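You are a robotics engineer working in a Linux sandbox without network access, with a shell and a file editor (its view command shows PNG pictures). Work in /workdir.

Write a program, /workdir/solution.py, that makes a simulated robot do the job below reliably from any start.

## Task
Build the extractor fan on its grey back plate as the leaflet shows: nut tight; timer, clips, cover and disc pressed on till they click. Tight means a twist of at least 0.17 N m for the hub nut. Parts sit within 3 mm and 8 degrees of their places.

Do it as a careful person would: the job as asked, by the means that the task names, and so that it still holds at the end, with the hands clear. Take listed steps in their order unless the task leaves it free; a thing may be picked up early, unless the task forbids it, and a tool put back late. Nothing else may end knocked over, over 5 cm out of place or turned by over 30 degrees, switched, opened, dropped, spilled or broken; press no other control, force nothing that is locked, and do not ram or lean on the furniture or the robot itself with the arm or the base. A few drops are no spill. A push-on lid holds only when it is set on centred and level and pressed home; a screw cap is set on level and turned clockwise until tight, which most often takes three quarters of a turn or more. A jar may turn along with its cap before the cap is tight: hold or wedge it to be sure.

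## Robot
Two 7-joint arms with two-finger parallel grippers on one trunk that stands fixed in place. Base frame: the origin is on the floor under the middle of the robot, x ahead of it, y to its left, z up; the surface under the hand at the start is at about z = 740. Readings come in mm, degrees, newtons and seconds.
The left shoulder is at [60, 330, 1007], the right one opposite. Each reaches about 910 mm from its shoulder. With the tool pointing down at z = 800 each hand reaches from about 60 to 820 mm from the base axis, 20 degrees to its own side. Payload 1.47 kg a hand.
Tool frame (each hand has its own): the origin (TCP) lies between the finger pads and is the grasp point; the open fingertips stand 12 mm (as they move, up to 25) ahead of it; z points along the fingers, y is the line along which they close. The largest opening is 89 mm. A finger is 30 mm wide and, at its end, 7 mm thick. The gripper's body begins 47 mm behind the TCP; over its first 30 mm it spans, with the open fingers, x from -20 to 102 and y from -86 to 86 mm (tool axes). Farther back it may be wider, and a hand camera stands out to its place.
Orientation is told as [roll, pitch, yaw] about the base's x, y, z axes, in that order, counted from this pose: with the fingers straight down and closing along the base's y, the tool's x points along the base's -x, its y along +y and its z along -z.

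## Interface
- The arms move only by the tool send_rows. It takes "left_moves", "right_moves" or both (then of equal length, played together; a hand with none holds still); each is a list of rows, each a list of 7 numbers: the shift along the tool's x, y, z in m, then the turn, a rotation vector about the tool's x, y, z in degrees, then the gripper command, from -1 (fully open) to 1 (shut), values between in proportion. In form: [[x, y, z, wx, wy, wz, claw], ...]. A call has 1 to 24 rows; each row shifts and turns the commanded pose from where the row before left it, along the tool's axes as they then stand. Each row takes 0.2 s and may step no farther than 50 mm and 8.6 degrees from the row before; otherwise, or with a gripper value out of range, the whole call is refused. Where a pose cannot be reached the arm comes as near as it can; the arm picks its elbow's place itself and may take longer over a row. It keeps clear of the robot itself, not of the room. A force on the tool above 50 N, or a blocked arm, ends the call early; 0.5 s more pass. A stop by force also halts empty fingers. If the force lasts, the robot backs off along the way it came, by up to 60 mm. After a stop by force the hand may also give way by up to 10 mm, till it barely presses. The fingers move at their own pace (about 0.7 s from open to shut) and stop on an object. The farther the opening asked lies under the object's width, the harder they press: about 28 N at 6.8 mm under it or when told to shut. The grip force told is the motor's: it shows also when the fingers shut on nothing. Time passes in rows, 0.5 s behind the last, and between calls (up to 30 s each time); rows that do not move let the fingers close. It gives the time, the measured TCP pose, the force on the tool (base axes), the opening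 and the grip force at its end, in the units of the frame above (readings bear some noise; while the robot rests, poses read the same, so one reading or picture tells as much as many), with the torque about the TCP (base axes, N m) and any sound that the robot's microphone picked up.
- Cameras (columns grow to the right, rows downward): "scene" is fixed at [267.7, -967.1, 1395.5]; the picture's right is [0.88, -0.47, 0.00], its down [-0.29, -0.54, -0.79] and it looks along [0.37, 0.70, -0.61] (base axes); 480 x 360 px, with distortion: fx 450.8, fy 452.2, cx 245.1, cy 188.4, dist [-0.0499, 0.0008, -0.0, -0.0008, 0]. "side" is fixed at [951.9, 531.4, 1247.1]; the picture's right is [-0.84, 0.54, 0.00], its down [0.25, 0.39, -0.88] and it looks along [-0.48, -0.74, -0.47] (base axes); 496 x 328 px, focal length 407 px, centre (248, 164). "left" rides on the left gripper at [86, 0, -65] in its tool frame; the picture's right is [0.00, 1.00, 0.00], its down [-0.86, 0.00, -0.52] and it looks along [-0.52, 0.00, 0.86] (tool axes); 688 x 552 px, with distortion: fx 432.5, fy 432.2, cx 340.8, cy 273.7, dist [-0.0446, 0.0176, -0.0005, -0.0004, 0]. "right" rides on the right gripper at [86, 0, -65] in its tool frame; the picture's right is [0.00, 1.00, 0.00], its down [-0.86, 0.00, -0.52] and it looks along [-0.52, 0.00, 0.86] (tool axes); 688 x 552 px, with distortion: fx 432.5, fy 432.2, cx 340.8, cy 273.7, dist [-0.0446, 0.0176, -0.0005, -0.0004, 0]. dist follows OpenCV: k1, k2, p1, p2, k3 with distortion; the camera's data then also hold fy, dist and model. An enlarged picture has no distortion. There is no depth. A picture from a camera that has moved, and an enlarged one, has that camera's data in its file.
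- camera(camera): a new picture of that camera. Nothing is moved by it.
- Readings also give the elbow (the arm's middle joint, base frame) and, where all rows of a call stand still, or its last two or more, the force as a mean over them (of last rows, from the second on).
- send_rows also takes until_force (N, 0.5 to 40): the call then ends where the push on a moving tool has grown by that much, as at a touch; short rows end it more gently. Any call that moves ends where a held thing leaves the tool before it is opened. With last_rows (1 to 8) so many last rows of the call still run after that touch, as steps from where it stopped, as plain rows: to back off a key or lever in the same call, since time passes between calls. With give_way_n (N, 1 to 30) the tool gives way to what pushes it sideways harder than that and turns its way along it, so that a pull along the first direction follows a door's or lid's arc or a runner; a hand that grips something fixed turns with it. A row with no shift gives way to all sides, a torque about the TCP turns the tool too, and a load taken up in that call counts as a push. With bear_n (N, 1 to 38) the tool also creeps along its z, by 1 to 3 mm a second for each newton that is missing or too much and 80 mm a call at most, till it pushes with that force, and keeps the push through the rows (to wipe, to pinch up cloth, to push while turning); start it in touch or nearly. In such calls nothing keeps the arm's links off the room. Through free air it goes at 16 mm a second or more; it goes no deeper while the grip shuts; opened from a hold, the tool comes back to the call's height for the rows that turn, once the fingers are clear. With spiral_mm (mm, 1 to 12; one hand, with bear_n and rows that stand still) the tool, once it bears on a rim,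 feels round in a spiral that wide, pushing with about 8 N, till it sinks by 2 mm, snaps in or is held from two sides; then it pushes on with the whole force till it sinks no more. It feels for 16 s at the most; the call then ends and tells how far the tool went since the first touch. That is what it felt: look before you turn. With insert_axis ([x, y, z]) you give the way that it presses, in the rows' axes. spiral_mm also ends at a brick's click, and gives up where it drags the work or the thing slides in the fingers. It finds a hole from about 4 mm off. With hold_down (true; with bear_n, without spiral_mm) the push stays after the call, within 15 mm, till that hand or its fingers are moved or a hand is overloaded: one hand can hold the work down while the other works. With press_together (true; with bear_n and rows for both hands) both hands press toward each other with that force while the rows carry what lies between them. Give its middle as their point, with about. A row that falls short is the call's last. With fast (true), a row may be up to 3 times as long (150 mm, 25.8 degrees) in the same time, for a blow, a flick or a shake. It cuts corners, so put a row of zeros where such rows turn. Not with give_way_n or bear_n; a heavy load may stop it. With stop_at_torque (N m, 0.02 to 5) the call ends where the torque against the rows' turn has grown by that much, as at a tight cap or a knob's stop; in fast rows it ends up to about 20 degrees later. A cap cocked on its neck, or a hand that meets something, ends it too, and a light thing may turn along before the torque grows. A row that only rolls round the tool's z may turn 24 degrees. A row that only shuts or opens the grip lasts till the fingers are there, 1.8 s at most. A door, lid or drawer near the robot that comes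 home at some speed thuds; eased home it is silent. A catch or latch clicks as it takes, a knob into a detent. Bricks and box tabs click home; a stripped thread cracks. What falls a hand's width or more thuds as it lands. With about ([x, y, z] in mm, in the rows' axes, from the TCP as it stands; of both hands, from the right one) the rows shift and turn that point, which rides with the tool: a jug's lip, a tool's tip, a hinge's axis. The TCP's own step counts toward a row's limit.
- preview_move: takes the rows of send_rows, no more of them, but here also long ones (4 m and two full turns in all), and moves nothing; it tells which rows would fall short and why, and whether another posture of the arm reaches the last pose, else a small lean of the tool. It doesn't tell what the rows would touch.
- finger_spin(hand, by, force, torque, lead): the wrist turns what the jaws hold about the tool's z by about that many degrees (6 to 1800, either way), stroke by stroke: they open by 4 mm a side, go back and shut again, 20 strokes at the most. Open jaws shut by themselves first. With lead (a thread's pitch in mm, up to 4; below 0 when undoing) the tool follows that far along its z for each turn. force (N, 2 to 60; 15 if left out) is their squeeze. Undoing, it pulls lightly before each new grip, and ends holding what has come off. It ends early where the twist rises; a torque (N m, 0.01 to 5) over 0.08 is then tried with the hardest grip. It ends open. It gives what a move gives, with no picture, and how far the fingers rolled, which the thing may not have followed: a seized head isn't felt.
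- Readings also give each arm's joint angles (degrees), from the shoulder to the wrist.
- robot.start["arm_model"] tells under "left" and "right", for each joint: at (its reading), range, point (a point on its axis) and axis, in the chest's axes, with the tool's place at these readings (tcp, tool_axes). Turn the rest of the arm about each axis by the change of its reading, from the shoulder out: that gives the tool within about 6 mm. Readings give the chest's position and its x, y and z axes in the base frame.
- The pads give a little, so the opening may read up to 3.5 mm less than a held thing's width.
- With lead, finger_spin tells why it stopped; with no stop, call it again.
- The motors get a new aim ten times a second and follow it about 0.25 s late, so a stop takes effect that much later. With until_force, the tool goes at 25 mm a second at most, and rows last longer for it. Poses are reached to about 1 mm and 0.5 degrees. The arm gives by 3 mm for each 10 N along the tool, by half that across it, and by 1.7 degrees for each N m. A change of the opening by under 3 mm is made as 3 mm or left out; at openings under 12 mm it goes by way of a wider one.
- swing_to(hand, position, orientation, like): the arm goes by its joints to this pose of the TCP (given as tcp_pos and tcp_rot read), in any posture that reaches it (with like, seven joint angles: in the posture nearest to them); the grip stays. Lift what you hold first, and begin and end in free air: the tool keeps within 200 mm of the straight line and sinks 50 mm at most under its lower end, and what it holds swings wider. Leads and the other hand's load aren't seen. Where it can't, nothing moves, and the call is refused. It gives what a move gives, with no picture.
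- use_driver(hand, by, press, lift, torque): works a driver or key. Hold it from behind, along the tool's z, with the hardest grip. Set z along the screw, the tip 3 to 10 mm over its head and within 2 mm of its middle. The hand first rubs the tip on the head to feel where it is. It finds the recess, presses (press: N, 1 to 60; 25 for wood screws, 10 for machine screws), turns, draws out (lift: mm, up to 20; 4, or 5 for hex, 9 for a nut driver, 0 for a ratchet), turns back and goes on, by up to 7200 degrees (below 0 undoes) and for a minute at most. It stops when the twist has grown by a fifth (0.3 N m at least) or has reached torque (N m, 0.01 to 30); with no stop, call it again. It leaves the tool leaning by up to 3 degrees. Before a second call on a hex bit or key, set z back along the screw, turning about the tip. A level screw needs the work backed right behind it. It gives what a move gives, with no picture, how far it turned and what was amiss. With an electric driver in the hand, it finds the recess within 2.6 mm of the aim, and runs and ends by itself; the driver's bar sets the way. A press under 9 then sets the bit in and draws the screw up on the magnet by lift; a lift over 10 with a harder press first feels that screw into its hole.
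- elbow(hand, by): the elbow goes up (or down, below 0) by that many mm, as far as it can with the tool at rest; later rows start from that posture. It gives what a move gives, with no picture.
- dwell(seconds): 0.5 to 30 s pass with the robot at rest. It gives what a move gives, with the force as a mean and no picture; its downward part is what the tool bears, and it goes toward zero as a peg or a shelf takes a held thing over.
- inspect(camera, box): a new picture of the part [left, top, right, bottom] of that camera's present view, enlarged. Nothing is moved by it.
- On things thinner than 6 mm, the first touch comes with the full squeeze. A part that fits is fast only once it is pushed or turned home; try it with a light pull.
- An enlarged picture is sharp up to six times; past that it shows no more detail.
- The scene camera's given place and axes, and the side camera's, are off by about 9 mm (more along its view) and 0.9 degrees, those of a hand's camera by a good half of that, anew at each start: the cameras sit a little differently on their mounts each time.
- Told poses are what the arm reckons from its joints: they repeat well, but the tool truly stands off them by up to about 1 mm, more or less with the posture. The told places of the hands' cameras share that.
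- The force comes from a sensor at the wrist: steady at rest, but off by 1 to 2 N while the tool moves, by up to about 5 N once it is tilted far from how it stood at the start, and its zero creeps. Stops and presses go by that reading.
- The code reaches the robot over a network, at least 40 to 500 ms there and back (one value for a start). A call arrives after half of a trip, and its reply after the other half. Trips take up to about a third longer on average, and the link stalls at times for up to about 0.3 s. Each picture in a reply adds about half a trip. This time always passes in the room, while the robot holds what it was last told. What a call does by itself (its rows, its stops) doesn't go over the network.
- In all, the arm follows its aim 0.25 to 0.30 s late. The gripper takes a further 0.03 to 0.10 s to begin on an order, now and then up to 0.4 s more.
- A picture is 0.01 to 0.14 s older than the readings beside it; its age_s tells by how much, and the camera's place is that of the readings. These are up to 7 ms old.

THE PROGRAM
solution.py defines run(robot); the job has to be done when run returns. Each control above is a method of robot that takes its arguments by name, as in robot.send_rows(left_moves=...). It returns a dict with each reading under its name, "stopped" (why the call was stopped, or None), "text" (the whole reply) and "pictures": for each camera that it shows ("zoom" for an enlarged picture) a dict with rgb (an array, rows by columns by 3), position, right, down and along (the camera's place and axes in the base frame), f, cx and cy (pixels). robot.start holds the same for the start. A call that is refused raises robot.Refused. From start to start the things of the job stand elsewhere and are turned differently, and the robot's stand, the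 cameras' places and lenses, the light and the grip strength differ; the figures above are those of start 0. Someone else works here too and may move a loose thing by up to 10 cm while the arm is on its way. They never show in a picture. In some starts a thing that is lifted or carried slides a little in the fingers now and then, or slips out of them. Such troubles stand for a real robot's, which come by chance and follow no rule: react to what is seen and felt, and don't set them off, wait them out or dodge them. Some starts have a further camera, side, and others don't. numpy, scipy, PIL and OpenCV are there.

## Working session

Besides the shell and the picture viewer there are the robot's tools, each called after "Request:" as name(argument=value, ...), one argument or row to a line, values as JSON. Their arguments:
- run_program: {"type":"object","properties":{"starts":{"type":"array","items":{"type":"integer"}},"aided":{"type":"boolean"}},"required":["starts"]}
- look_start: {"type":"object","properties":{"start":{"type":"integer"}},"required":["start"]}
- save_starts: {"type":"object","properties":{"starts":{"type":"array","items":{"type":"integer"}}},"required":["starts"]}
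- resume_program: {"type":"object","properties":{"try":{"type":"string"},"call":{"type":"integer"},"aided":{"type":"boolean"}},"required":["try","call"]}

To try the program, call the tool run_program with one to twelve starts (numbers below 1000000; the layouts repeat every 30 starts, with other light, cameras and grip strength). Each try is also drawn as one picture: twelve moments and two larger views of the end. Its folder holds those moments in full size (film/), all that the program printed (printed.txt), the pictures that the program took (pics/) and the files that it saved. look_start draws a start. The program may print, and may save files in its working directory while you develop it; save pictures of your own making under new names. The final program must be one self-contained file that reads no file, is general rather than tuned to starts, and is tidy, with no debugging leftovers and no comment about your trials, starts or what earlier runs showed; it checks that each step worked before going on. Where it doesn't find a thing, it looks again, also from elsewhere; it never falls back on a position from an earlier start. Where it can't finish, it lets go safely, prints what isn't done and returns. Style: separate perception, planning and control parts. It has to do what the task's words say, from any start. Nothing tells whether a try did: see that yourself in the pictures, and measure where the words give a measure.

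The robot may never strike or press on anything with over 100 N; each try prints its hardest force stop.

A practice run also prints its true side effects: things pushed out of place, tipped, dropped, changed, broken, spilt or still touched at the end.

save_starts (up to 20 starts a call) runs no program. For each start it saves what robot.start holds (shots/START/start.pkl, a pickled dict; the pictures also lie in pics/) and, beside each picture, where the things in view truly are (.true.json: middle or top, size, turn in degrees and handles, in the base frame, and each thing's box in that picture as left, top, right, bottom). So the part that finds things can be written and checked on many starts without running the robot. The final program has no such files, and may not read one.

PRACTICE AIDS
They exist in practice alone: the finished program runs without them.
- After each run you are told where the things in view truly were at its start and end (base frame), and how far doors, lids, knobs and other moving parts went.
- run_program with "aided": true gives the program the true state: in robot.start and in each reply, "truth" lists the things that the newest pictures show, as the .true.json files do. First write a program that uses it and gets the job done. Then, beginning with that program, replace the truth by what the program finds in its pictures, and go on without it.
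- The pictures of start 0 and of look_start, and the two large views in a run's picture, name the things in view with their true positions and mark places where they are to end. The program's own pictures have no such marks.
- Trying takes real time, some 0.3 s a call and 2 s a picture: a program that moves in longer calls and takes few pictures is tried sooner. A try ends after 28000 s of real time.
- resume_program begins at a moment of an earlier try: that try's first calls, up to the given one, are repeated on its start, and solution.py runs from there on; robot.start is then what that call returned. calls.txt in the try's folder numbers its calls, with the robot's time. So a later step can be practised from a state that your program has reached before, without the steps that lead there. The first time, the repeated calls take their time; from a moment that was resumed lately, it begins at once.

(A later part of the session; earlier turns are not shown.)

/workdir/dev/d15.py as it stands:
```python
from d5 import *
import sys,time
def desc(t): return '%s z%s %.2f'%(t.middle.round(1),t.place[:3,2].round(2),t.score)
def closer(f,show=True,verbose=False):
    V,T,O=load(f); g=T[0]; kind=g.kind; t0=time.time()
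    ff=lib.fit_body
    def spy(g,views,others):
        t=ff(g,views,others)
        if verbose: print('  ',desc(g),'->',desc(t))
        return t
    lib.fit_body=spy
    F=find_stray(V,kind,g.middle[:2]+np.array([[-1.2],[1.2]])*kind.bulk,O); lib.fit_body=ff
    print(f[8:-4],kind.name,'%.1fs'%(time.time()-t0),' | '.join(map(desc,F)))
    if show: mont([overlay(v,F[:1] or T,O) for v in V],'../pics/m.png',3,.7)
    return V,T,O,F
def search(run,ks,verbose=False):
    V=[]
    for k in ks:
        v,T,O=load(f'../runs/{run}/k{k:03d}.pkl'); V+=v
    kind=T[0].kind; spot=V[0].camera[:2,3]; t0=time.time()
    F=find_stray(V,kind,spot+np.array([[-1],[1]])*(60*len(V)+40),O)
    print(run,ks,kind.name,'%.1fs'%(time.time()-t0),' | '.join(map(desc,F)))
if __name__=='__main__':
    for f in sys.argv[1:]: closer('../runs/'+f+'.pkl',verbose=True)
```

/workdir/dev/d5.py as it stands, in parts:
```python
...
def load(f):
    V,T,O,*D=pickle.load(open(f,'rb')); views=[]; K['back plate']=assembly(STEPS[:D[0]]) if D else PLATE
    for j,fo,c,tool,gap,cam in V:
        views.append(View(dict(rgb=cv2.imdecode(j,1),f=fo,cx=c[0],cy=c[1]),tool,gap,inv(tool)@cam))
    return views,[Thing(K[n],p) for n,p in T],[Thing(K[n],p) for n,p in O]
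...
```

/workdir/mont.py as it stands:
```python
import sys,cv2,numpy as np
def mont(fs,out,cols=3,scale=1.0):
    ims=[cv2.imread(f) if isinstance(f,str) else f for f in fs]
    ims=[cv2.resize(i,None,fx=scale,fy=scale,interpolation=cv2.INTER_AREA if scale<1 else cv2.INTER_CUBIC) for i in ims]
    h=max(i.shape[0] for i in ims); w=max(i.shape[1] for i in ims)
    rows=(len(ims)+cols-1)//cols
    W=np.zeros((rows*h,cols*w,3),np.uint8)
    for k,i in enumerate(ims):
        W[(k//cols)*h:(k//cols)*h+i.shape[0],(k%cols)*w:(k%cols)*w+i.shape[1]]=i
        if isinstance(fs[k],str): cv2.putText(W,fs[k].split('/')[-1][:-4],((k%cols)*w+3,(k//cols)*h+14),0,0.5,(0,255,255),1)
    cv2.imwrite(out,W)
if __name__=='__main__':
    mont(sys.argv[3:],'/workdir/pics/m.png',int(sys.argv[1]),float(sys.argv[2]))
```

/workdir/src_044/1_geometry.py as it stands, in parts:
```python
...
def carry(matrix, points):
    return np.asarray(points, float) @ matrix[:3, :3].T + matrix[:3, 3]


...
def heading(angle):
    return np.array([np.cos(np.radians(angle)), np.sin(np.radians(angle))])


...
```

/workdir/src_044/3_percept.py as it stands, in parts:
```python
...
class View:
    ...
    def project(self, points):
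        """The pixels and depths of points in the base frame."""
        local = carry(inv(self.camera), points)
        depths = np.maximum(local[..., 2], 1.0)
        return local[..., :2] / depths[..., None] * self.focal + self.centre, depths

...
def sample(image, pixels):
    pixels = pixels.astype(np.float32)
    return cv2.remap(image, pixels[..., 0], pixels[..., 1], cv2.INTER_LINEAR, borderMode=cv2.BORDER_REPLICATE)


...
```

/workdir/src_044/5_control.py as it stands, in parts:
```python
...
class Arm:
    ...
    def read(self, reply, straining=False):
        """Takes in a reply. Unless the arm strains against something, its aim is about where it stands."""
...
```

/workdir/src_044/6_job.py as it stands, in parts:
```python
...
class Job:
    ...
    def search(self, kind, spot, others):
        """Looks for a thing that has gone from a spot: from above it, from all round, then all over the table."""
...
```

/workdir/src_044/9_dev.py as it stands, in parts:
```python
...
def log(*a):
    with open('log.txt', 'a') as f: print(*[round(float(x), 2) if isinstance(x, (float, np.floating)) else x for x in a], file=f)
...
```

```bash
cd /workdir; ./sm.sh 045 | fold -w 230
```

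```text
## /workdir/runs/045_start16 
 cal0.96 cal0.99 weak-motor0.39 | capac: d11.9 d-0.7 | timer: fetch-left-t0 !!the fingers missed the timer!! | timer: fetch-left-t0 refit-time0.21 MOVED !!the timer has been moved!! | timer: fetch-left-t0 d4.3 snap@13 p-0.5 | shut
t: d-0.3 | mount: d-1.1 | mount: d-0.8 | mount: d-0.8 | motor: d-0.2 | clip: d1.7 snap@25 p-1.4 | clip: held[1.43, 0.07, -1.31, -0.07, 0.41, 0.0, 0.77] d2.1 snap@16 p-1.4 | clip: d1.9 snap@26 p-1.8 | impel: d-0.4 | nut: fetch-left
-t0 d7.0 T0.37 turned2158.66 T0.34 | cover: d1.7 snap@22 p-0.4 | disc: d0.8 snap@34 p-1.6
## /workdir/runs/045_start17 
 cal1.0 cal0.97 | capac: fetch-left-t0 d0.1 | timer: d5.3 snap@14 p0.3 | shutt: refit-shut0.13 !!the shutter does not stand where it stood!! | shutt: d-0.4 | mount: d12.9 d-1.0 | mount: d17.3 d17.1 d-1.9 | mount: d-0.6 | motor: d0
.1 | clip: d1.8 snap@17 p-1.2 | clip: held[0.44, 0.06, -1.23, 0.07, 0.46, 0.0, 0.79] d1.6 snap@20 p-0.9 | clip: held[1.37, -0.02, -1.97, -0.02, 1.22, -0.01, 0.8] d2.3 snap@24 p-0.8 | impel: fetch-left-t0 d-0.2 | nut: d7.1 T0.36 tu
rned2156.18 T0.36 | cover: d1.7 snap@32 p-0.2 | disc: d0.6 snap@30 p-1.8
## /workdir/runs/045_start19 
 cal0.99 cal0.99 | capac: d-0.9 | timer: d5.7 snap stops so far: 1, the@-0 STOP( in row 3 (right hand): the force on the tool passed its limit at 50 N (the read) p-0.3 | shutt: d-0.3 | mount: d-1.0 | mount: d-0.3 | mount: d-0.9 | 
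motor: d0.3 | clip: d2.0 snap stops so far: 1, the@28 p-1.6 | clip: d2.1 snap stops so far: 1, the@18 p-1.6 | clip: d2.0 snap stops so far: 1, the@27 p-1.9 | impel: fetch-left-t0 d0.1 | nut: fetch-left-t0 d7.0 T0.28 turned2157.27 
T0.36 | cover: d1.0 snap stops so far: 1, the@24 p-0.9 | disc: d0.6 snap stops so far: 1, the@24 p-1.9
## /workdir/runs/045_start20 Stopped: the right hand did not get there: None. Not done: mount, motor, clip, clip, clip, impeller, nut, cover, disc 
 cal0.99 cal0.98 | capac: d-0.3 | timer: d4.9 snap@14 p0.7 | shutt: fetch-left-t0 held[0.06, 0.01, -0.44, 0.11, -0.17, 4.51, 0.7] LEFT !!the shutter has slipped from the fingers!! | shutt: held[-0.25, 0.03, -1.49, -0.01, -0.04, 9.
5, 0.7] d-0.5 | mount: LEFT !!the mount has slipped from the fingers!! | mount: d21.6 d14.2 d-1.5 | mount: d-0.9 | mount: !!the right hand did not get there: None!! | mount: !!the right hand did not get there: None!! | mount: !!th
e right hand did not get there: None!! | mount: !!the right hand did not get there: None!! | mount: !!the right hand did not get there: None!! | mount: !!the right hand did not get there: None!!
## /workdir/runs/045_start21 
 cal0.99 cal0.99 | capac: d12.8 d12.0 d-1.0 | timer: d5.3 snap@21 p0.1 | shutt: d0.1 | mount: held[-3.33, 0.0, 2.78, -0.01, -0.07, -0.0, 0.72] d22.9 d18.2 d16.9 refit-back0.44 seated0.20 !!the mount is not on its seat!! | mount: h
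eld[-3.29, 0.05, 2.82, -0.01, -0.12, 0.0, 0.74] d18.6 d16.4 d15.9 refit-back0.44 seated0.16 !!the mount is not on its seat!! | mount: d16.3 d16.0 d14.1 | mount: fetch-left-t0 d16.9 d16.7 d16.5 | mount: fetch-left-t0 !!the mount ha
s slipped from the fingers!! | mount: d24.7 d21.9 d17.7 seated0.18 !!the mount is not on its seat!! | mount: d14.2 d-1.0 | motor: d0.1 seated0.54 | clip: d1.5 snap@15 p-0.6 | clip: d1.6 snap@25 p-1.3 | clip: fetch-left-t0 held[0.7
9, 0.01, -1.33, 0.01, 0.45, -0.0, 0.71] d2.1 snap@14 p-0.6 seated0.55 | impel: fetch-left-t0 d-0.1 | nut: fetch-left-t0 d7.2 T0.04 T0.04 turned2106.41 T0.29 | cover: d2.4 snap@21 p0.3 | disc: !!the disc has slipped from the finger
s!! !!the right hand did not get there: None!! !!the right hand did not get there: None!! !!the right hand did not get there: None!! | disc: d0.9 snap@32 p-1.5
## /workdir/runs/045_start22 
 cal0.99 cal1.0 | capac: d12.5 d-0.2 | timer: d6.8 d5.5 snap@24 p-0.6 | shutt: fetch-left-t12 d-0.1 | mount: d-0.6 | mount: refit-moun0.05 MOVED !!the mount has been moved!! | mount: d14.8 d-3.2 | mount: d-1.0 | motor: d0.0 | clip
: d1.9 snap@23 p-1.3 | clip: d1.7 snap@26 p-1.1 | clip: d2.2 snap@23 p-0.7 | impel: fetch-left-t0 d0.1 | nut: d7.4 T0.34 turned2159.23 T0.29 | cover: d1.3 snap@29 p-0.5 | disc: d0.6 snap@23 p-1.9
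```

```bash
cd /workdir; grep -n "did not get there" -B7 runs/045_start20/log.txt | head -22 | cut -c1-250; echo; grep -n "did not get there" -B7 runs/045_start21/log.txt | head -18 | cut -c1-250
```

```text
365-keep 40 refit
366-seated [-0.29 -0.47 -0.1   0.    0.   -0.  ] 0.86
367-keep 41 seated
368-===== mount
369-state 5 283
370-grasp mount 1.85 [  -0.     -0.     27.73 -142.8  -109.58   -0.  ] 270
371-   . 686.2 r [280.7 298.2 824. ] [   0.1   -0.1 -107.4] F [ 0.  -0.1  0.4] T 0.0 g 27.9 0.0 j [ 56  50  23  70 -19  64   8] right hand out of reach, approached as far as the arm can: row 17 (row 17: the arm would meet the other arm; short by 18.0
372:TROUBLE the right hand did not get there: None
373-===== mount
374-state 5 284
375-grasp mount 1.85 [  -0.     -0.     27.73 -142.8  -109.58   -0.  ] 270
376-   . 687.9 r [280.9 298.3 824.2] [   0.     0.  -107.4] F [ 0.1 -0.2  0.1] T -0.01 g 27.9 0.2 j [ 56  50  23  70 -19  64   8] right hand out of reach, approached as far as the arm can: row 2 (row 2: the arm would meet the other arm; short by 25.0
377:TROUBLE the right hand did not get there: None
378-===== mount
379-state 5 285
380-grasp mount 1.85 [  -0.     -0.     27.73 -142.8  -109.58   -0.  ] 270
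381-   . 689.4 r [280.9 298.3 824.2] [   0.     0.  -107.4] F [ 0.3 -0.2  0.3] T -0.01 g 27.9 0.0 j [ 56  50  23  70 -19  64   8] right hand out of reach, approached as far as the arm can: row 2 (row 2: the arm would meet the other arm; short by 25.0
382:TROUBLE the right hand did not get there: None
383-===== mount
384-state 5 286
385-grasp mount 1.85 [  -0.     -0.     27.73 -142.8  -109.58   -0.  ] 270
386-   . 691.0 r [280.9 298.2 824.2] [   0.     0.  -107.4] F [0.4 0.  0.4] T -0.01 g 27.9 0.1 j [ 56  50  23  70 -19  64   8] right hand out of reach, approached as far as the arm can: row 2 (row 2: the arm would meet the other arm; short by 25.0 mm

1021-guesses disc [ 399.34 -364.36] [(array([ 401.16, -363.73,  739.85,    0.  ,    0.  ,    0.  ]), np.float64(0.53)), (array([ 399.79, -357.99,  745.66,   23.75,    6.95,   -1.53]), np.float64(0.42)), (array([ 320.74, -459.32,  765.78, -105.68,    
1022-keep 107 search
1023-   . 1409.1 r [ 364.9 -476.4  980.3] [  0.   31.1 154.3] F [ 1.5 -0.8  0.9] T 0.05 g 88.7 0.0 j [-79 -73  45 161  64  64 -46]
1024-   . 1410.2 r [ 364.9 -476.5  980.4] [  0.   31.1 154.3] F [ 1.3 -0.7  1. ] T 0.05 g 88.7 0.0 j [-79 -73  45 161  64  64 -46]
1025-   . 1412.3 r [ 361.1 -359.9  980.1] [ -0.1  31.  174.2] F [ 1.5 -0.5  1.7] T 0.09 g 88.7 0.1 j [-60 -86  41 166  63  74 -46]
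1026-   . 1413.4 r [ 361.3 -360.1  980.1] [ -0.2  31.  174.1] F [ 1.2 -0.5  1.4] T 0.08 g 88.7 0.1 j [-60 -85  41 166  63  74 -46]
1027-   . 1415.4 r [ 362.6 -291.4  979.8] [   0.3   31.1 -172.6] F [ 0.9 -0.8  1.3] T 0.12 g 88.7 0.0 j [-62 -98  43 164  72  92 -53] right hand out of reach, approached as far as the arm can: row 4 (row 4: the arm would meet the robot's body; short 
1028:TROUBLE the right hand did not get there: None
--
1033-guesses disc [ 399.34 -364.36] [(array([ 401.07, -363.68,  739.83,    0.  ,    0.  ,    0.  ]), np.float64(0.52)), (array([ 302.85, -459.83,  770.41,   -0.11,  106.33,    0.11]), np.float64(0.34))]
1034-keep 108 search
1035-   . 1433.6 r [ 364.6 -476.3  979.3] [ -0.1  30.8 154.2] F [ 1.8 -0.7  0.7] T 0.05 g 88.7 0.0 j [-83 -77  46 161  67  69 -48]
1036-   . 1434.6 r [ 364.7 -476.4  979.6] [ -0.1  30.8 154.2] F [ 1.9 -0.8  0.9] T 0.06 g 88.7 0.0 j [-83 -77  46 161  67  69 -48]
1037-   . 1436.8 r [ 361.3 -359.6  980.3] [ -0.3  31.2 173.9] F [ 1.  -0.5  1.2] T 0.08 g 88.7 0.2 j [-63 -89  42 166  66  79 -48]
1038-   . 1437.8 r [ 361.3 -359.7  980.4] [ -0.3  31.2 173.9] F [ 1.2 -0.6  1.3] T 0.08 g 88.7 0.0 j [-63 -89  42 166  66  79 -48]
1039-   . 1439.5 r [ 362.1 -292.3  979.8] [   0.1   31.3 -172.7] F [ 1.  -0.4  1.8] T 0.08 g 88.7 0.0 j [-62 -98  43 164  72  92 -53] right hand out of reach, approached as far as the arm can: row 4 (row 4: the arm would meet the robot's body; short 
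1040:TROUBLE the right hand did not get there: None
--
```

```bash
cd /workdir; ./rec.sh 045_start2[01] | cut -c1-1500; cat show.sh sl.sh
```

```text
## /workdir/runs/045_start20 Stopped: the right hand did not get there: None. Not done: mount, motor, clip, clip, clip, impeller, nut, cover, disc 
 |capac@64 |timer@128 |shutt@172 !!slip!! g[(465,-150,745,0.86),(460,-147,746,0.66)] C[(465,-150,744,L0,0.82),(465,-155,751,L37,0.45)]k17 R(left c1.5 w46 s12 lean0 pitch0) g[(369,-119,740,0.85),(369,-119,740,0.87)] C[(369,-119,739,L0,0.83),(372,-110,761,L57,0.3)]k19 |shutt@394 |mount@436 !!slip!! g[(565,-171,745,0.84),(591,-259,754,0.56)] C[(565,-172,744,L1,0.82),(564,-177,748,L69,0.33)]k29 R(right c2.8 w16 s12 lean0 pitch0) g[(569,-20,740,0.85),(569,-20,740,0.87)] C[(568,-20,740,L0,0.86)]k31 |mount@599 |mount@640 |mount@680 !!the right hand did not get there: None!! |mount@686 !!the right hand did not get there: None!! |mount@687 !!the right hand did not get there: None!! |mount@689 !!the right hand did not get there: None!! |mount@691 !!the right hand did not get there: None!! |mount@692 !!the right hand did not get there: None!! end@701
## /workdir/runs/045_start21 
 |capac@53 |timer@111 |shutt@146 |mount@174 C[(590,-195,752,L90,0.7)]k22 !!the mount is not on its seat!! g[(591,-195,752,0.66),(593,-187,745,0.48)] C[(590,-195,752,L90,0.73),(598,-190,744,L22,0.34)]k24 R(right c6.7 w16 s12 lean113 pitch24) g[(512,-117,740,0.38),(505,-119,746,0.75)] C[(505,-120,747,L90,0.74)]k26 R(right c2.8 w16 s12 lean32 pitch57) g[(511,-118,739,0.68),(511,-117,738,0.73)] C[(510,-118,739,L0,0.83),(510,-112,745,L42,0.35)]k28 |mount@374 C[(590,-200,764,L25,0.77),(592,-196,760,L25,0.37)]k34 !!the mount is not on its seat!! g[(590,-199,762,0.66),(592,-193,762,0.57)] C[(590,-200,764,L25,0.66),(593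,-194,770,L67,0.35)]k36 R(right c1.2 w16 s12 lean12 pitch0) g[(512,-118,739,0.69),(512,-118,738,0.77)] C[(511,-118,740,L1,0.79),(511,-113,743,L38,0.35)]k38 |mount@570 |mount@598 |mount@653 !!slip!! g[(352,190,739,0.74),(352,192,738,0.78)] C[(353,191,739,L2,0.66),(360,191,747,L89,0.3)]k52 |mount@718 C[(659,-224,764,L25,0.68),(661,-220,761,L28,0.38)]k58 !!the mount is not on its seat!! g[(660,-223,764,0.61),(658,-226,763,0.59)] C[(658,-224,765,L24,0.69),(661,-220,761,L28,0.39)]k60 R(right c1.1 w16 s12 lean12 pitch0) g[(571,-78,740,0.76),(571,-77,740,0.82)] C[(570,-79,740,L1,0.71),(568,-75,743,L31,0.35)]k62 |mount@867 |motor@895 |clip@923 |clip@961 |clip@1002 |impel@1067 |nut@1127 |cover@1311 |disc@1368 !!slip!! g[(401,-363,739,0.53),(399,-357,745,0.42)] !!the right hand did not get there: None!! g[(401,-363,739,0.52),(302,-459,770,0.34)] !!the right hand did not get there
#!/bin/sh
# show.sh RUN FROM [lines]: the log from a step on, shortened
sed -n "/===== $2/,\$p" /workdir/runs/$1/log.txt | sed 's/stopped in row \([0-9]*\) ([a-z]* hand): the force on the tool changed by as much as was asked[^"]*/TOUCH\1/; s/  */ /g; s/\[ /[/g' | grep -v '^keep' | cut -c1-${4:-260} | head -${3:-100}
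#!/bin/sh
sed 's/stopped in row \([0-9]*\) ([a-z]* hand): the \([a-z]*\)[^"]*\(heard: .*\)/STOP\1 \2 \3/; s/stopped in row \([0-9]*\) ([a-z]* hand): the \([a-z]*\).*/STOP\1 \2/; s/  */ /g; s/\[ /[/g; s/ j \[[^]]*\]//' | grep -v '^keep' | cut -c1-${1:-170}
```

```bash
cd /workdir; ls runs/045_start21 | grep "held_mount" | tr '\n' ' '; grep -E "^(held mount|guide|over seat|down|grasp mount|=====|refit back|refit mount|at grasp)" runs/045_start21/log.txt | sed -n '/===== mount/,/===== motor/p' | sed 's/  */ /g' | cut -c1-100 | paste -sd'|' | sed 's/|=====/\n=====/g'; python3 mont.py 2 0.6 $(ls runs/045_start21/k*held_mount.jpg | sed -n '1p;3p;5p;6p')
```

```text
k018_held_mount.jpg k030_held_mount.jpg k040_held_mount.jpg k046_held_mount.jpg k054_held_mount.jpg k064_held_mount.jpg ===== mount|grasp mount 1.98 [ -0. -0. 27.73 -166.3 -68.88 -0. ] 240|refit mount [-1.34 -0.37 0.26 0. 0. 0. ] 0.85|at grasp [ 0.31 0.1 0.08 -0.1 -0.2 0.1 ]|held mount [-3.33 0. 2.78 -0.01 -0.07 -0. ] 0.72|refit back plate [ 0.46 0.52 0.47 0. 0. -0.1 ] 0.48|guide [ 0.01 0.17 -0.12 0. 0. -0.18] 0.53|over seat [ 1.13 0.15 29.61 0.01 -0.31 0.03]|down [ 0.52 0.15 22.91 0.01 -0.31 0.03]|down [ 0.96 -0.68 18.24 -0.2 0.18 0.03]|down [ 0.79 0.6 16.93 -0.13 0.11 0.03]|refit back plate [ 1.7 -0.03 -0.04 0. 0. -0.02] 0.44|at grasp [ 0.02 0.14 -0.02 -0.1 -0.1 -0.04]|at grasp [-0.12 -0.39 0.1 -0.2 -0. 0.04]
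===== mount|grasp mount 2.04 [ -0. -0. 27.73 -109.58 142.8 0. ] 30|refit mount [-0.2 1.38 -0.04 0. 0. 0. ] 0.81|at grasp [ 0.37 0.09 -0.11 0.2 0.2 0.04]|held mount [-3.29 0.05 2.82 -0.01 -0.12 0. ] 0.74|refit back plate [-0.32 0.4 -0.48 0. 0. 0.04] 0.48|guide [ 0.03 0.23 -0.17 0. 0. -0.2 ] 0.54|over seat [-0.2 0.23 28.71 -0.15 0.15 0.17]|down [-0.16 -0.32 18.61 -0.17 0.05 0.17]|down [-0.44 0.03 16.41 -0.15 0.15 0.17]|down [-0.64 -0.23 15.92 0.07 0.19 0.17]|refit back plate [ 0.59 -0.96 -0.06 0. 0. 0.08] 0.44|at grasp [-0.15 0.15 0.01 0.18 0. 0.11]
===== mount|grasp mount 2.04 [ 0. -0. 27.73 -178.46 -23.49 -0. ] 270|refit mount [-1.26 -0.92 0.18 0. 0. 0. ] 0.83|at grasp [0.57 0.5 0.32 0.2 0. 0.25]|held mount [-1.17 0.06 0.58 -0. 0.11 -0. ] 0.73|refit back plate [-1.19 -0.73 0.41 0. 0. -0.2 ] 0.51|guide [-0.05 0.41 -0.22 0. 0. -0.27] 0.55|over seat [-0.37 -0.07 29.21 -0.19 -0.06 0.26]|down [ 0.74 -0.66 16.31 -0.17 -0.16 0.36]|down [ 0.56 -0.39 16.01 -0.17 -0.16 0.06]|down [ 0.78 -0.27 14.11 0.17 0.14 0.06]|refit back plate [-0.12 -1.21 0.12 0. 0. -0.14] 0.52
===== mount|refit mount [-1.29 0.62 -0.18 0. 0. 0. ] 0.87|at grasp [ 0.77 -0.6 -0.41 0. 0.2 -0.1 ]|grasp mount 1.77 [ -0. -0. 27.73 -142.8 -109.58 -0. ] 150|refit mount [ 0.94 -0.76 0.26 0. 0. 0. ] 0.84|at grasp [ 0.15 -0.17 -0.6 -0.3 0.2 0. ]|held mount [-0.41 -0.12 0.59 -0.11 0.07 0. ] 0.75|refit back plate [-0.46 -0.32 0.29 0. 0. -0.19] 0.57|guide [ 0.01 0.04 0.07 0. 0. -0.15] 0.56|over seat [-0.49 0.08 28.57 0.17 -0.06 -0.18]|down [-0.23 0.45 16.87 0.17 -0.06 -0.18]|down [-0.14 0.99 16.67 0.26 -0.08 -0.18]|down [-0.08 1.39 16.47 0.26 -0.08 -0.18]|refit back plate [-0.88 -1. -0.15 0. 0. 0. ] 0.59
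===== mount|refit mount [-0.8 0.67 -0.03 0. 0. 0. ] 0.86|at grasp [-0.11 -1.08 0.1 0.1 -0. -0.1 ]
===== mount|grasp mount 1.87 [ -0. -0. 27.73 -90. 155.88 0. ] 60|refit mount [ 0.03 -0.56 0.11 0. 0. -0. ] 0.78|at grasp [ 0.57 0.03 -0.16 0.1 0.1 -0.11]|held mount [-0.96 0.3 0.27 -0.04 0.09 -0. ] 0.57|refit back plate [0.67 0.16 0.19 0. 0. 0.24] 0.53|guide [ 0.12 -0.01 0.08 0. 0. -0.23] 0.52|over seat [-0.22 -0.32 28.78 -0.06 0.08 -0.16]|down [-0.37 -0.6 24.68 -0.06 0.08 -0.16]|down [ 0.25 -0.21 21.88 -0.11 -0.01 -0.16]|down [-1.23 -0.05 17.69 0.4 0.27 -0.06]|refit back plate [-0.29 0.2 0.07 0. 0. 0.42] 0.52|at grasp [ 0.15 -0.17 -0.21 -0.01 -0.2 0.07]
===== mount|grasp mount 2.06 [ -0. -0. 27.73 -178.46 23.49 0. ] -45|refit mount [-1.34 0.38 0.13 0. 0. -0. ] 0.78|at grasp [ 0.23 -0.05 -0.14 0.1 0. 0.23]|held mount [-0.74 -0.08 0.42 -0.05 0.14 -0. ] 0.61|refit back plate [-1.09 -0.33 -0.31 0. 0. -0.11] 0.57|guide [-0.13 -0.24 0.18 0. 0. 0.02] 0.54|over seat [-0.25 -0.21 29.01 -0.01 0.17 -0.07]|down [-0.04 -0.29 14.21 -0.01 0.17 -0.07]|down [ 0.08 -0.63 -0.99 -0.11 0.2 -0.07]|refit back plate [ 0.2 -1.6 -0.24 0. 0. 0.23] 0.54
===== motor
```

View /workdir/pics/m.png

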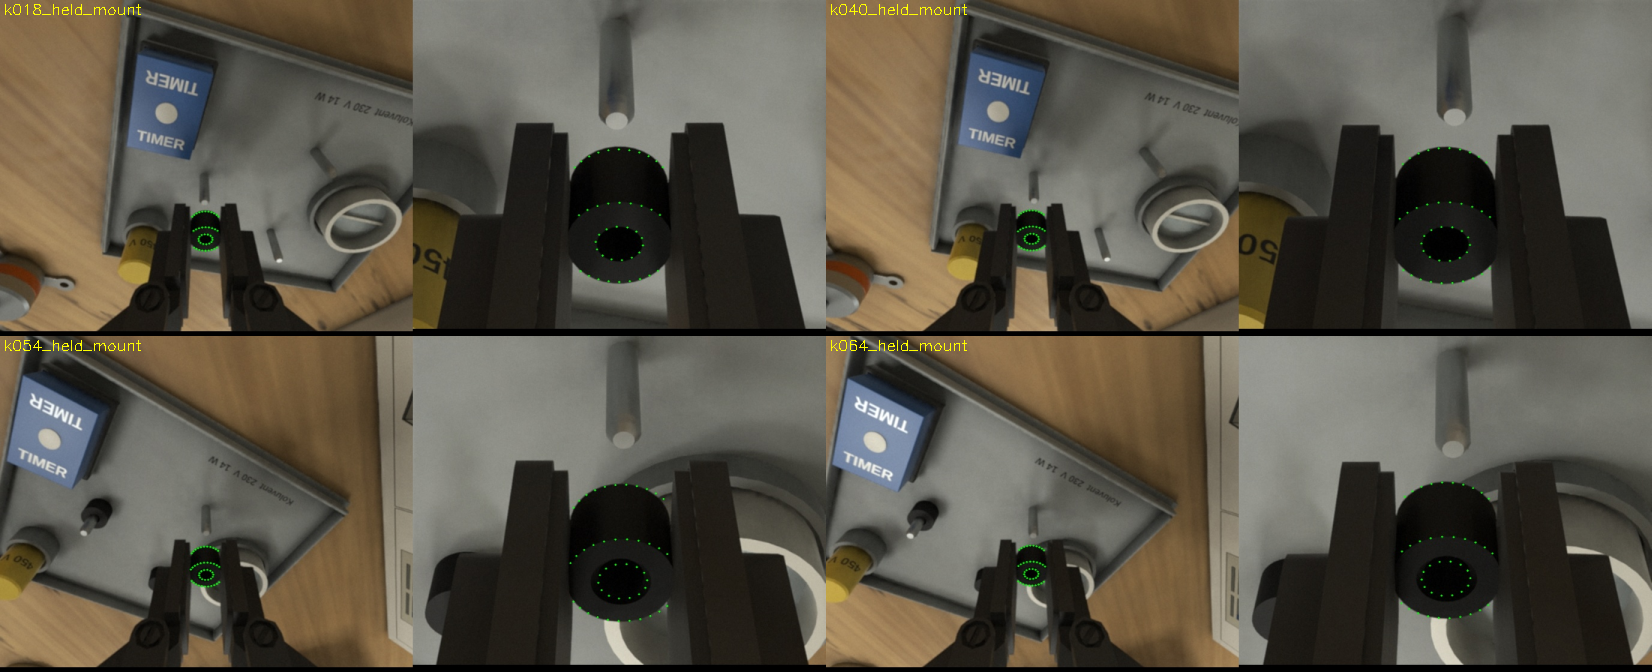

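```bash
cd /workdir; python3 - <<'E'
import re,glob,numpy as np
from collections import defaultdict
D=defaultdict(list)
for f in sorted(glob.glob('runs/0[2-9]*/log.txt')):
    run=f.split('/')[1]
    if int(run[:3])<24: continue
    L=open(f).read().split('\n')
    for i,l in enumerate(L):
        if l.startswith('held '):
            n=[float(x) for x in re.findall(r'-?\d+\.?\d*',l)]
            k=re.search(r'keep (\d+)',L[i+1]); D[l.split()[1]].append((run,k and k.group(1),n))
for kind,v in D.items():
    A=np.array([x[2] for x in v]); print(kind,len(v),'median',np.median(A,0).round(2),'mad',(1.48*np.median(abs(A-np.median(A,0)),0)).round(2))
    for r,k,n in v:
        d=np.array(n)-np.median(A,0)
        if abs(d[:3]).max()>1.5 or abs(d[3:6]).max()>2: print('    ',r,k,n)
E
```

```text
capacitor 30 median [-0.65  0.01  0.34  0.08 -0.8   0.    0.81] mad [0.14 0.06 0.19 0.1  0.16 0.   0.03]
     042_start14 3 [-0.12, 0.02, 2.59, 0.05, -0.88, -0.0, 0.8]
timer 47 median [-0.04  0.01 -0.04  0.04  0.07  0.06  0.84] mad [0.18 0.07 0.13 0.15 0.13 0.15 0.03]
     026_start10 10 [0.08, 0.07, 2.14, 0.2, -0.16, -0.16, 0.83]
     036_start13 10 [0.11, 0.06, 2.97, 0.09, -0.74, 0.04, 0.81]
shutter 27 median [-0.17  0.02 -0.03  0.06 -0.03  0.17  0.7 ] mad [0.24 0.04 0.16 0.07 0.15 0.4  0.03]
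     045_start20 14 [0.06, 0.01, -0.44, 0.11, -0.17, 4.51, 0.7]
     045_start20 21 [-0.25, 0.03, -1.49, -0.01, -0.04, 9.5, 0.7]
mount 110 median [-0.68 -0.    0.47 -0.01  0.07  0.    0.68] mad [0.32 0.21 0.27 0.06 0.1  0.   0.07]
     028_start13 19 [-3.03, -0.08, 2.51, -0.07, -0.04, 0.0, 0.75]
     028_start5 34 [-2.63, -0.19, 0.94, -0.01, -0.18, -0.0, 0.45]
     029_start13 4 [2.39, 0.12, -0.98, 0.13, -5.95, 0.01, 0.87]
     029_start13 6 [1.05, -0.0, -1.25, 0.01, -5.36, 0.0, 0.8]
     030_start13 4 [-2.33, -0.02, 2.66, -0.01, 0.02, -0.0, 0.73]
     031_start13 4 [-3.28, -0.04, 4.29, -0.01, -0.14, -0.0, 0.67]
     032_start7 28 [-0.71, -0.01, 2.08, 0.02, -0.02, 0.0, 0.7]
     041_start2 34 [-0.67, 0.16, 2.55, 0.72, -4.14, 0.03, 0.64]
     045_start21 18 [-3.33, 0.0, 2.78, -0.01, -0.07, -0.0, 0.72]
     045_start21 30 [-3.29, 0.05, 2.82, -0.01, -0.12, 0.0, 0.74]
motor 22 median [-0.3  -0.    0.07  0.12  0.12  0.04  0.76] mad [0.41 0.04 0.23 0.07 0.18 0.07 0.02]
     028_start5 51 [-1.0, -0.25, 7.16, 0.29, -0.01, -4.12, 0.26]
     036_start13 36 [-0.28, 0.29, 0.31, 0.15, 0.29, 3.61, 0.76]
clip 79 median [ 0.67  0.02 -0.76  0.    0.47  0.    0.76] mad [0.36 0.07 0.46 0.06 0.16 0.   0.04]
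     028_start5 77 [-0.37, 0.08, 0.77, 0.1, -0.02, 0.0, 0.58]
     028_start5 84 [-0.67, -0.07, 0.97, -0.01, -0.0, 0.0, 0.57]
     028_start5 98 [-0.25, -0.04, 0.95, -0.02, -0.1, 0.0, 0.57]
impeller 18 median [-0.02  0.02  0.03  0.03 -0.04  0.    0.89] mad [0.21 0.05 0.1  0.1  0.06 0.   0.02]
nut 16 median [-0.36  0.    0.14  0.05  0.    0.    0.8 ] mad [0.21 0.04 0.36 0.11 0.09 0.   0.01]
cover 19 median [-0.1  -0.05 -0.05  0.1   0.06  0.02  0.69] mad [0.27 0.21 0.19 0.07 0.1  0.09 0.04]
     026_start10 71 [0.75, -0.51, 2.29, 0.02, 0.06, -0.27, 0.5]
     026_start10 76 [-0.47, -0.28, 2.16, 0.1, 0.01, 1.65, 0.73]
     036_start13 68 [-0.07, -0.28, 7.68, -0.13, 0.24, -1.08, 0.67]
disc 16 median [ 0.1   0.02 -0.06  0.12  0.12  0.    0.83] mad [0.26 0.05 0.16 0.05 0.12 0.   0.03]
```

```bash
cd /workdir/dev; cat d5.py | head -30; cat > /tmp/s2.py <<'E'
import sys; sys.path.insert(0,'/workdir/dev')
from d15 import *
for f in ['045_start21/k054','045_start21/k064','045_start21/k040','045_start21/k046','045_start20/k033']:
    V,T,O=load(f'../runs/{f}.pkl'); t=T[0]; v=V[1]; out=[]
    rs=np.arange(2.5,9,0.05); prof=[]
    for r in rs:
        P=carry(t.place,np.c_[r*heading(np.arange(0,360,5)).T,np.full(72,11)]); prof.append(sample(v.tone,v.project(P)[0][:,None]).mean())
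    g=np.gradient(prof); i=np.argmax(g[:60]); print(f,t.kind.name,'hole r',rs[i].round(2),'contrast',round(prof[50]-prof[0],1))
E
python3 /tmp/s2.py; cd ..;  python3 mont.py 1 0.7 runs/045_start21/k022_closer_mount.jpg runs/045_start21/k026_closer_mount.jpg runs/045_start21/k052_closer_mount.jpg
```

```text
import sys,glob,pickle; sys.path.insert(0,'..')
from lib import *
import lib
from mont import mont
K={k.name:k for k in KINDS}
def load(f):
    V,T,O,*D=pickle.load(open(f,'rb')); views=[]; K['back plate']=assembly(STEPS[:D[0]]) if D else PLATE
    for j,fo,c,tool,gap,cam in V:
        views.append(View(dict(rgb=cv2.imdecode(j,1),f=fo,cx=c[0],cy=c[1]),tool,gap,inv(tool)@cam))
    return views,[Thing(K[n],p) for n,p in T],[Thing(K[n],p) for n,p in O]
def pk(j): return j[:j.rindex('/')+5]+'.pkl'
def overlay(v,things,others=()):
    im=v.rgb[...,::-1].copy()
    for t in things:
        for u in v.edges(t.kind.shape,t.place,[o for o in others if o is not t])[1]: cv2.circle(im,(int(u[0]*16),int(u[1]*16)),14,(0,255,0),-1,cv2.LINE_AA,4)
    return im
if __name__=='__main__':
    D=np.arange(-10,5,.1); Z=np.arange(-1,18,.1); H=np.zeros((2,len(Z),len(D))); N=np.zeros(2)
    from d2 import surveys,tplace
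    L=[]
    for j in sorted(glob.glob('../runs/01[567]*/k0[012]*_refit_plate.jpg')):
        V,T,O=load(pk(j)); L+=[(v,T[0].place) for v in V]
    for name,V,t,_ in surveys():
        x=[x for x in t if x['name']=='fan back plate'][0]
        for v in V:
            if v.shows(v.project(tplace(x)[:3,3])[0],60):
                p=refit(Thing(PLATE,tplace(x)),[v],[],4)
                if p.score>.5: L.append((v,p.place))
    print(len(L))
    for v,P in L:
045_start21/k054 mount hole r 4.45 contrast 47.9
045_start21/k064 mount hole r 4.35 contrast 45.9
045_start21/k040 mount hole r 3.3 contrast 49.1
045_start21/k046 mount hole r 3.35 contrast 40.1
045_start20/k033 mount hole r 3.45 contrast 23.6
```

View /workdir/pics/m.png

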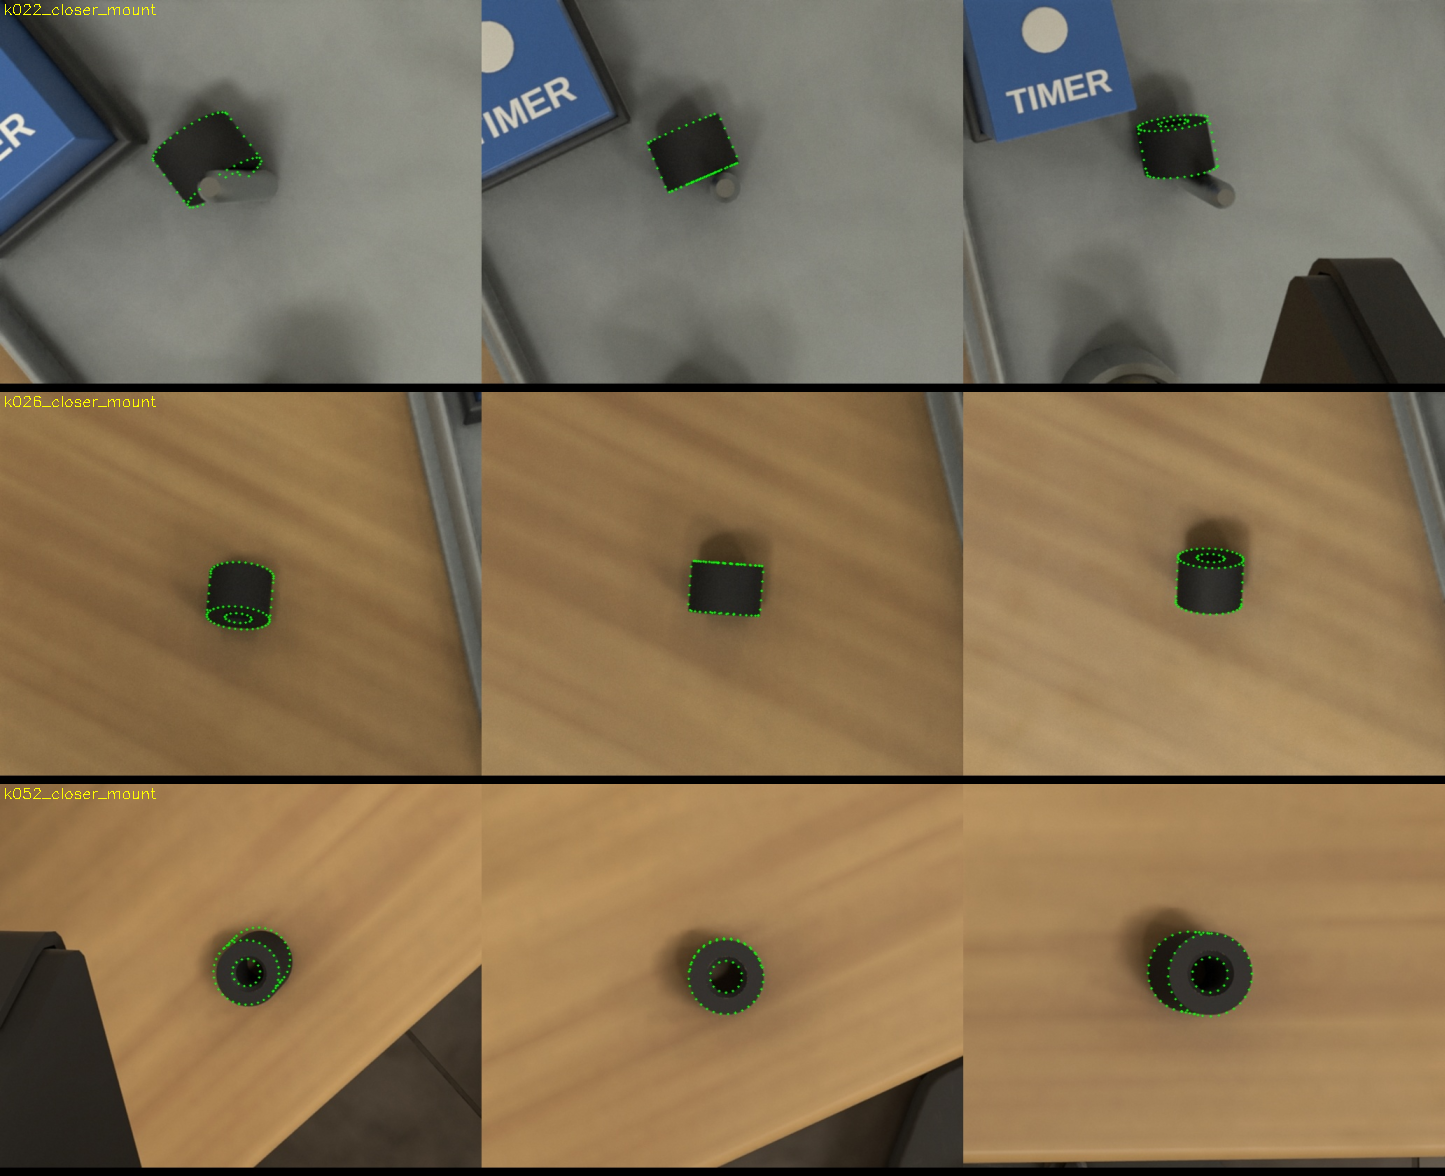

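```bash
cd /workdir/dev; cat > /tmp/s3.py <<'E'
import sys; sys.path.insert(0,'/workdir/dev')
from d15 import *
ims=[]
for f in ['045_start21/k022','045_start21/k026','041_start2/k030','040_start2/k051']:
    V,T,O=load(f'../runs/{f}.pkl'); t=T[0]
    for v in V:
        u=v.project(t.middle)[0].astype(int); im=v.rgb[max(u[1]-75,0):u[1]+75,max(u[0]-75,0):u[0]+75,::-1].astype(float)
        ims.append(cv2.resize(np.clip(im*3.5,0,255).astype(np.uint8),(300,300)))
mont(ims[:9],'../pics/m.png',3,1)
E
python3 /tmp/s3.py
```

```text
(no output)
```

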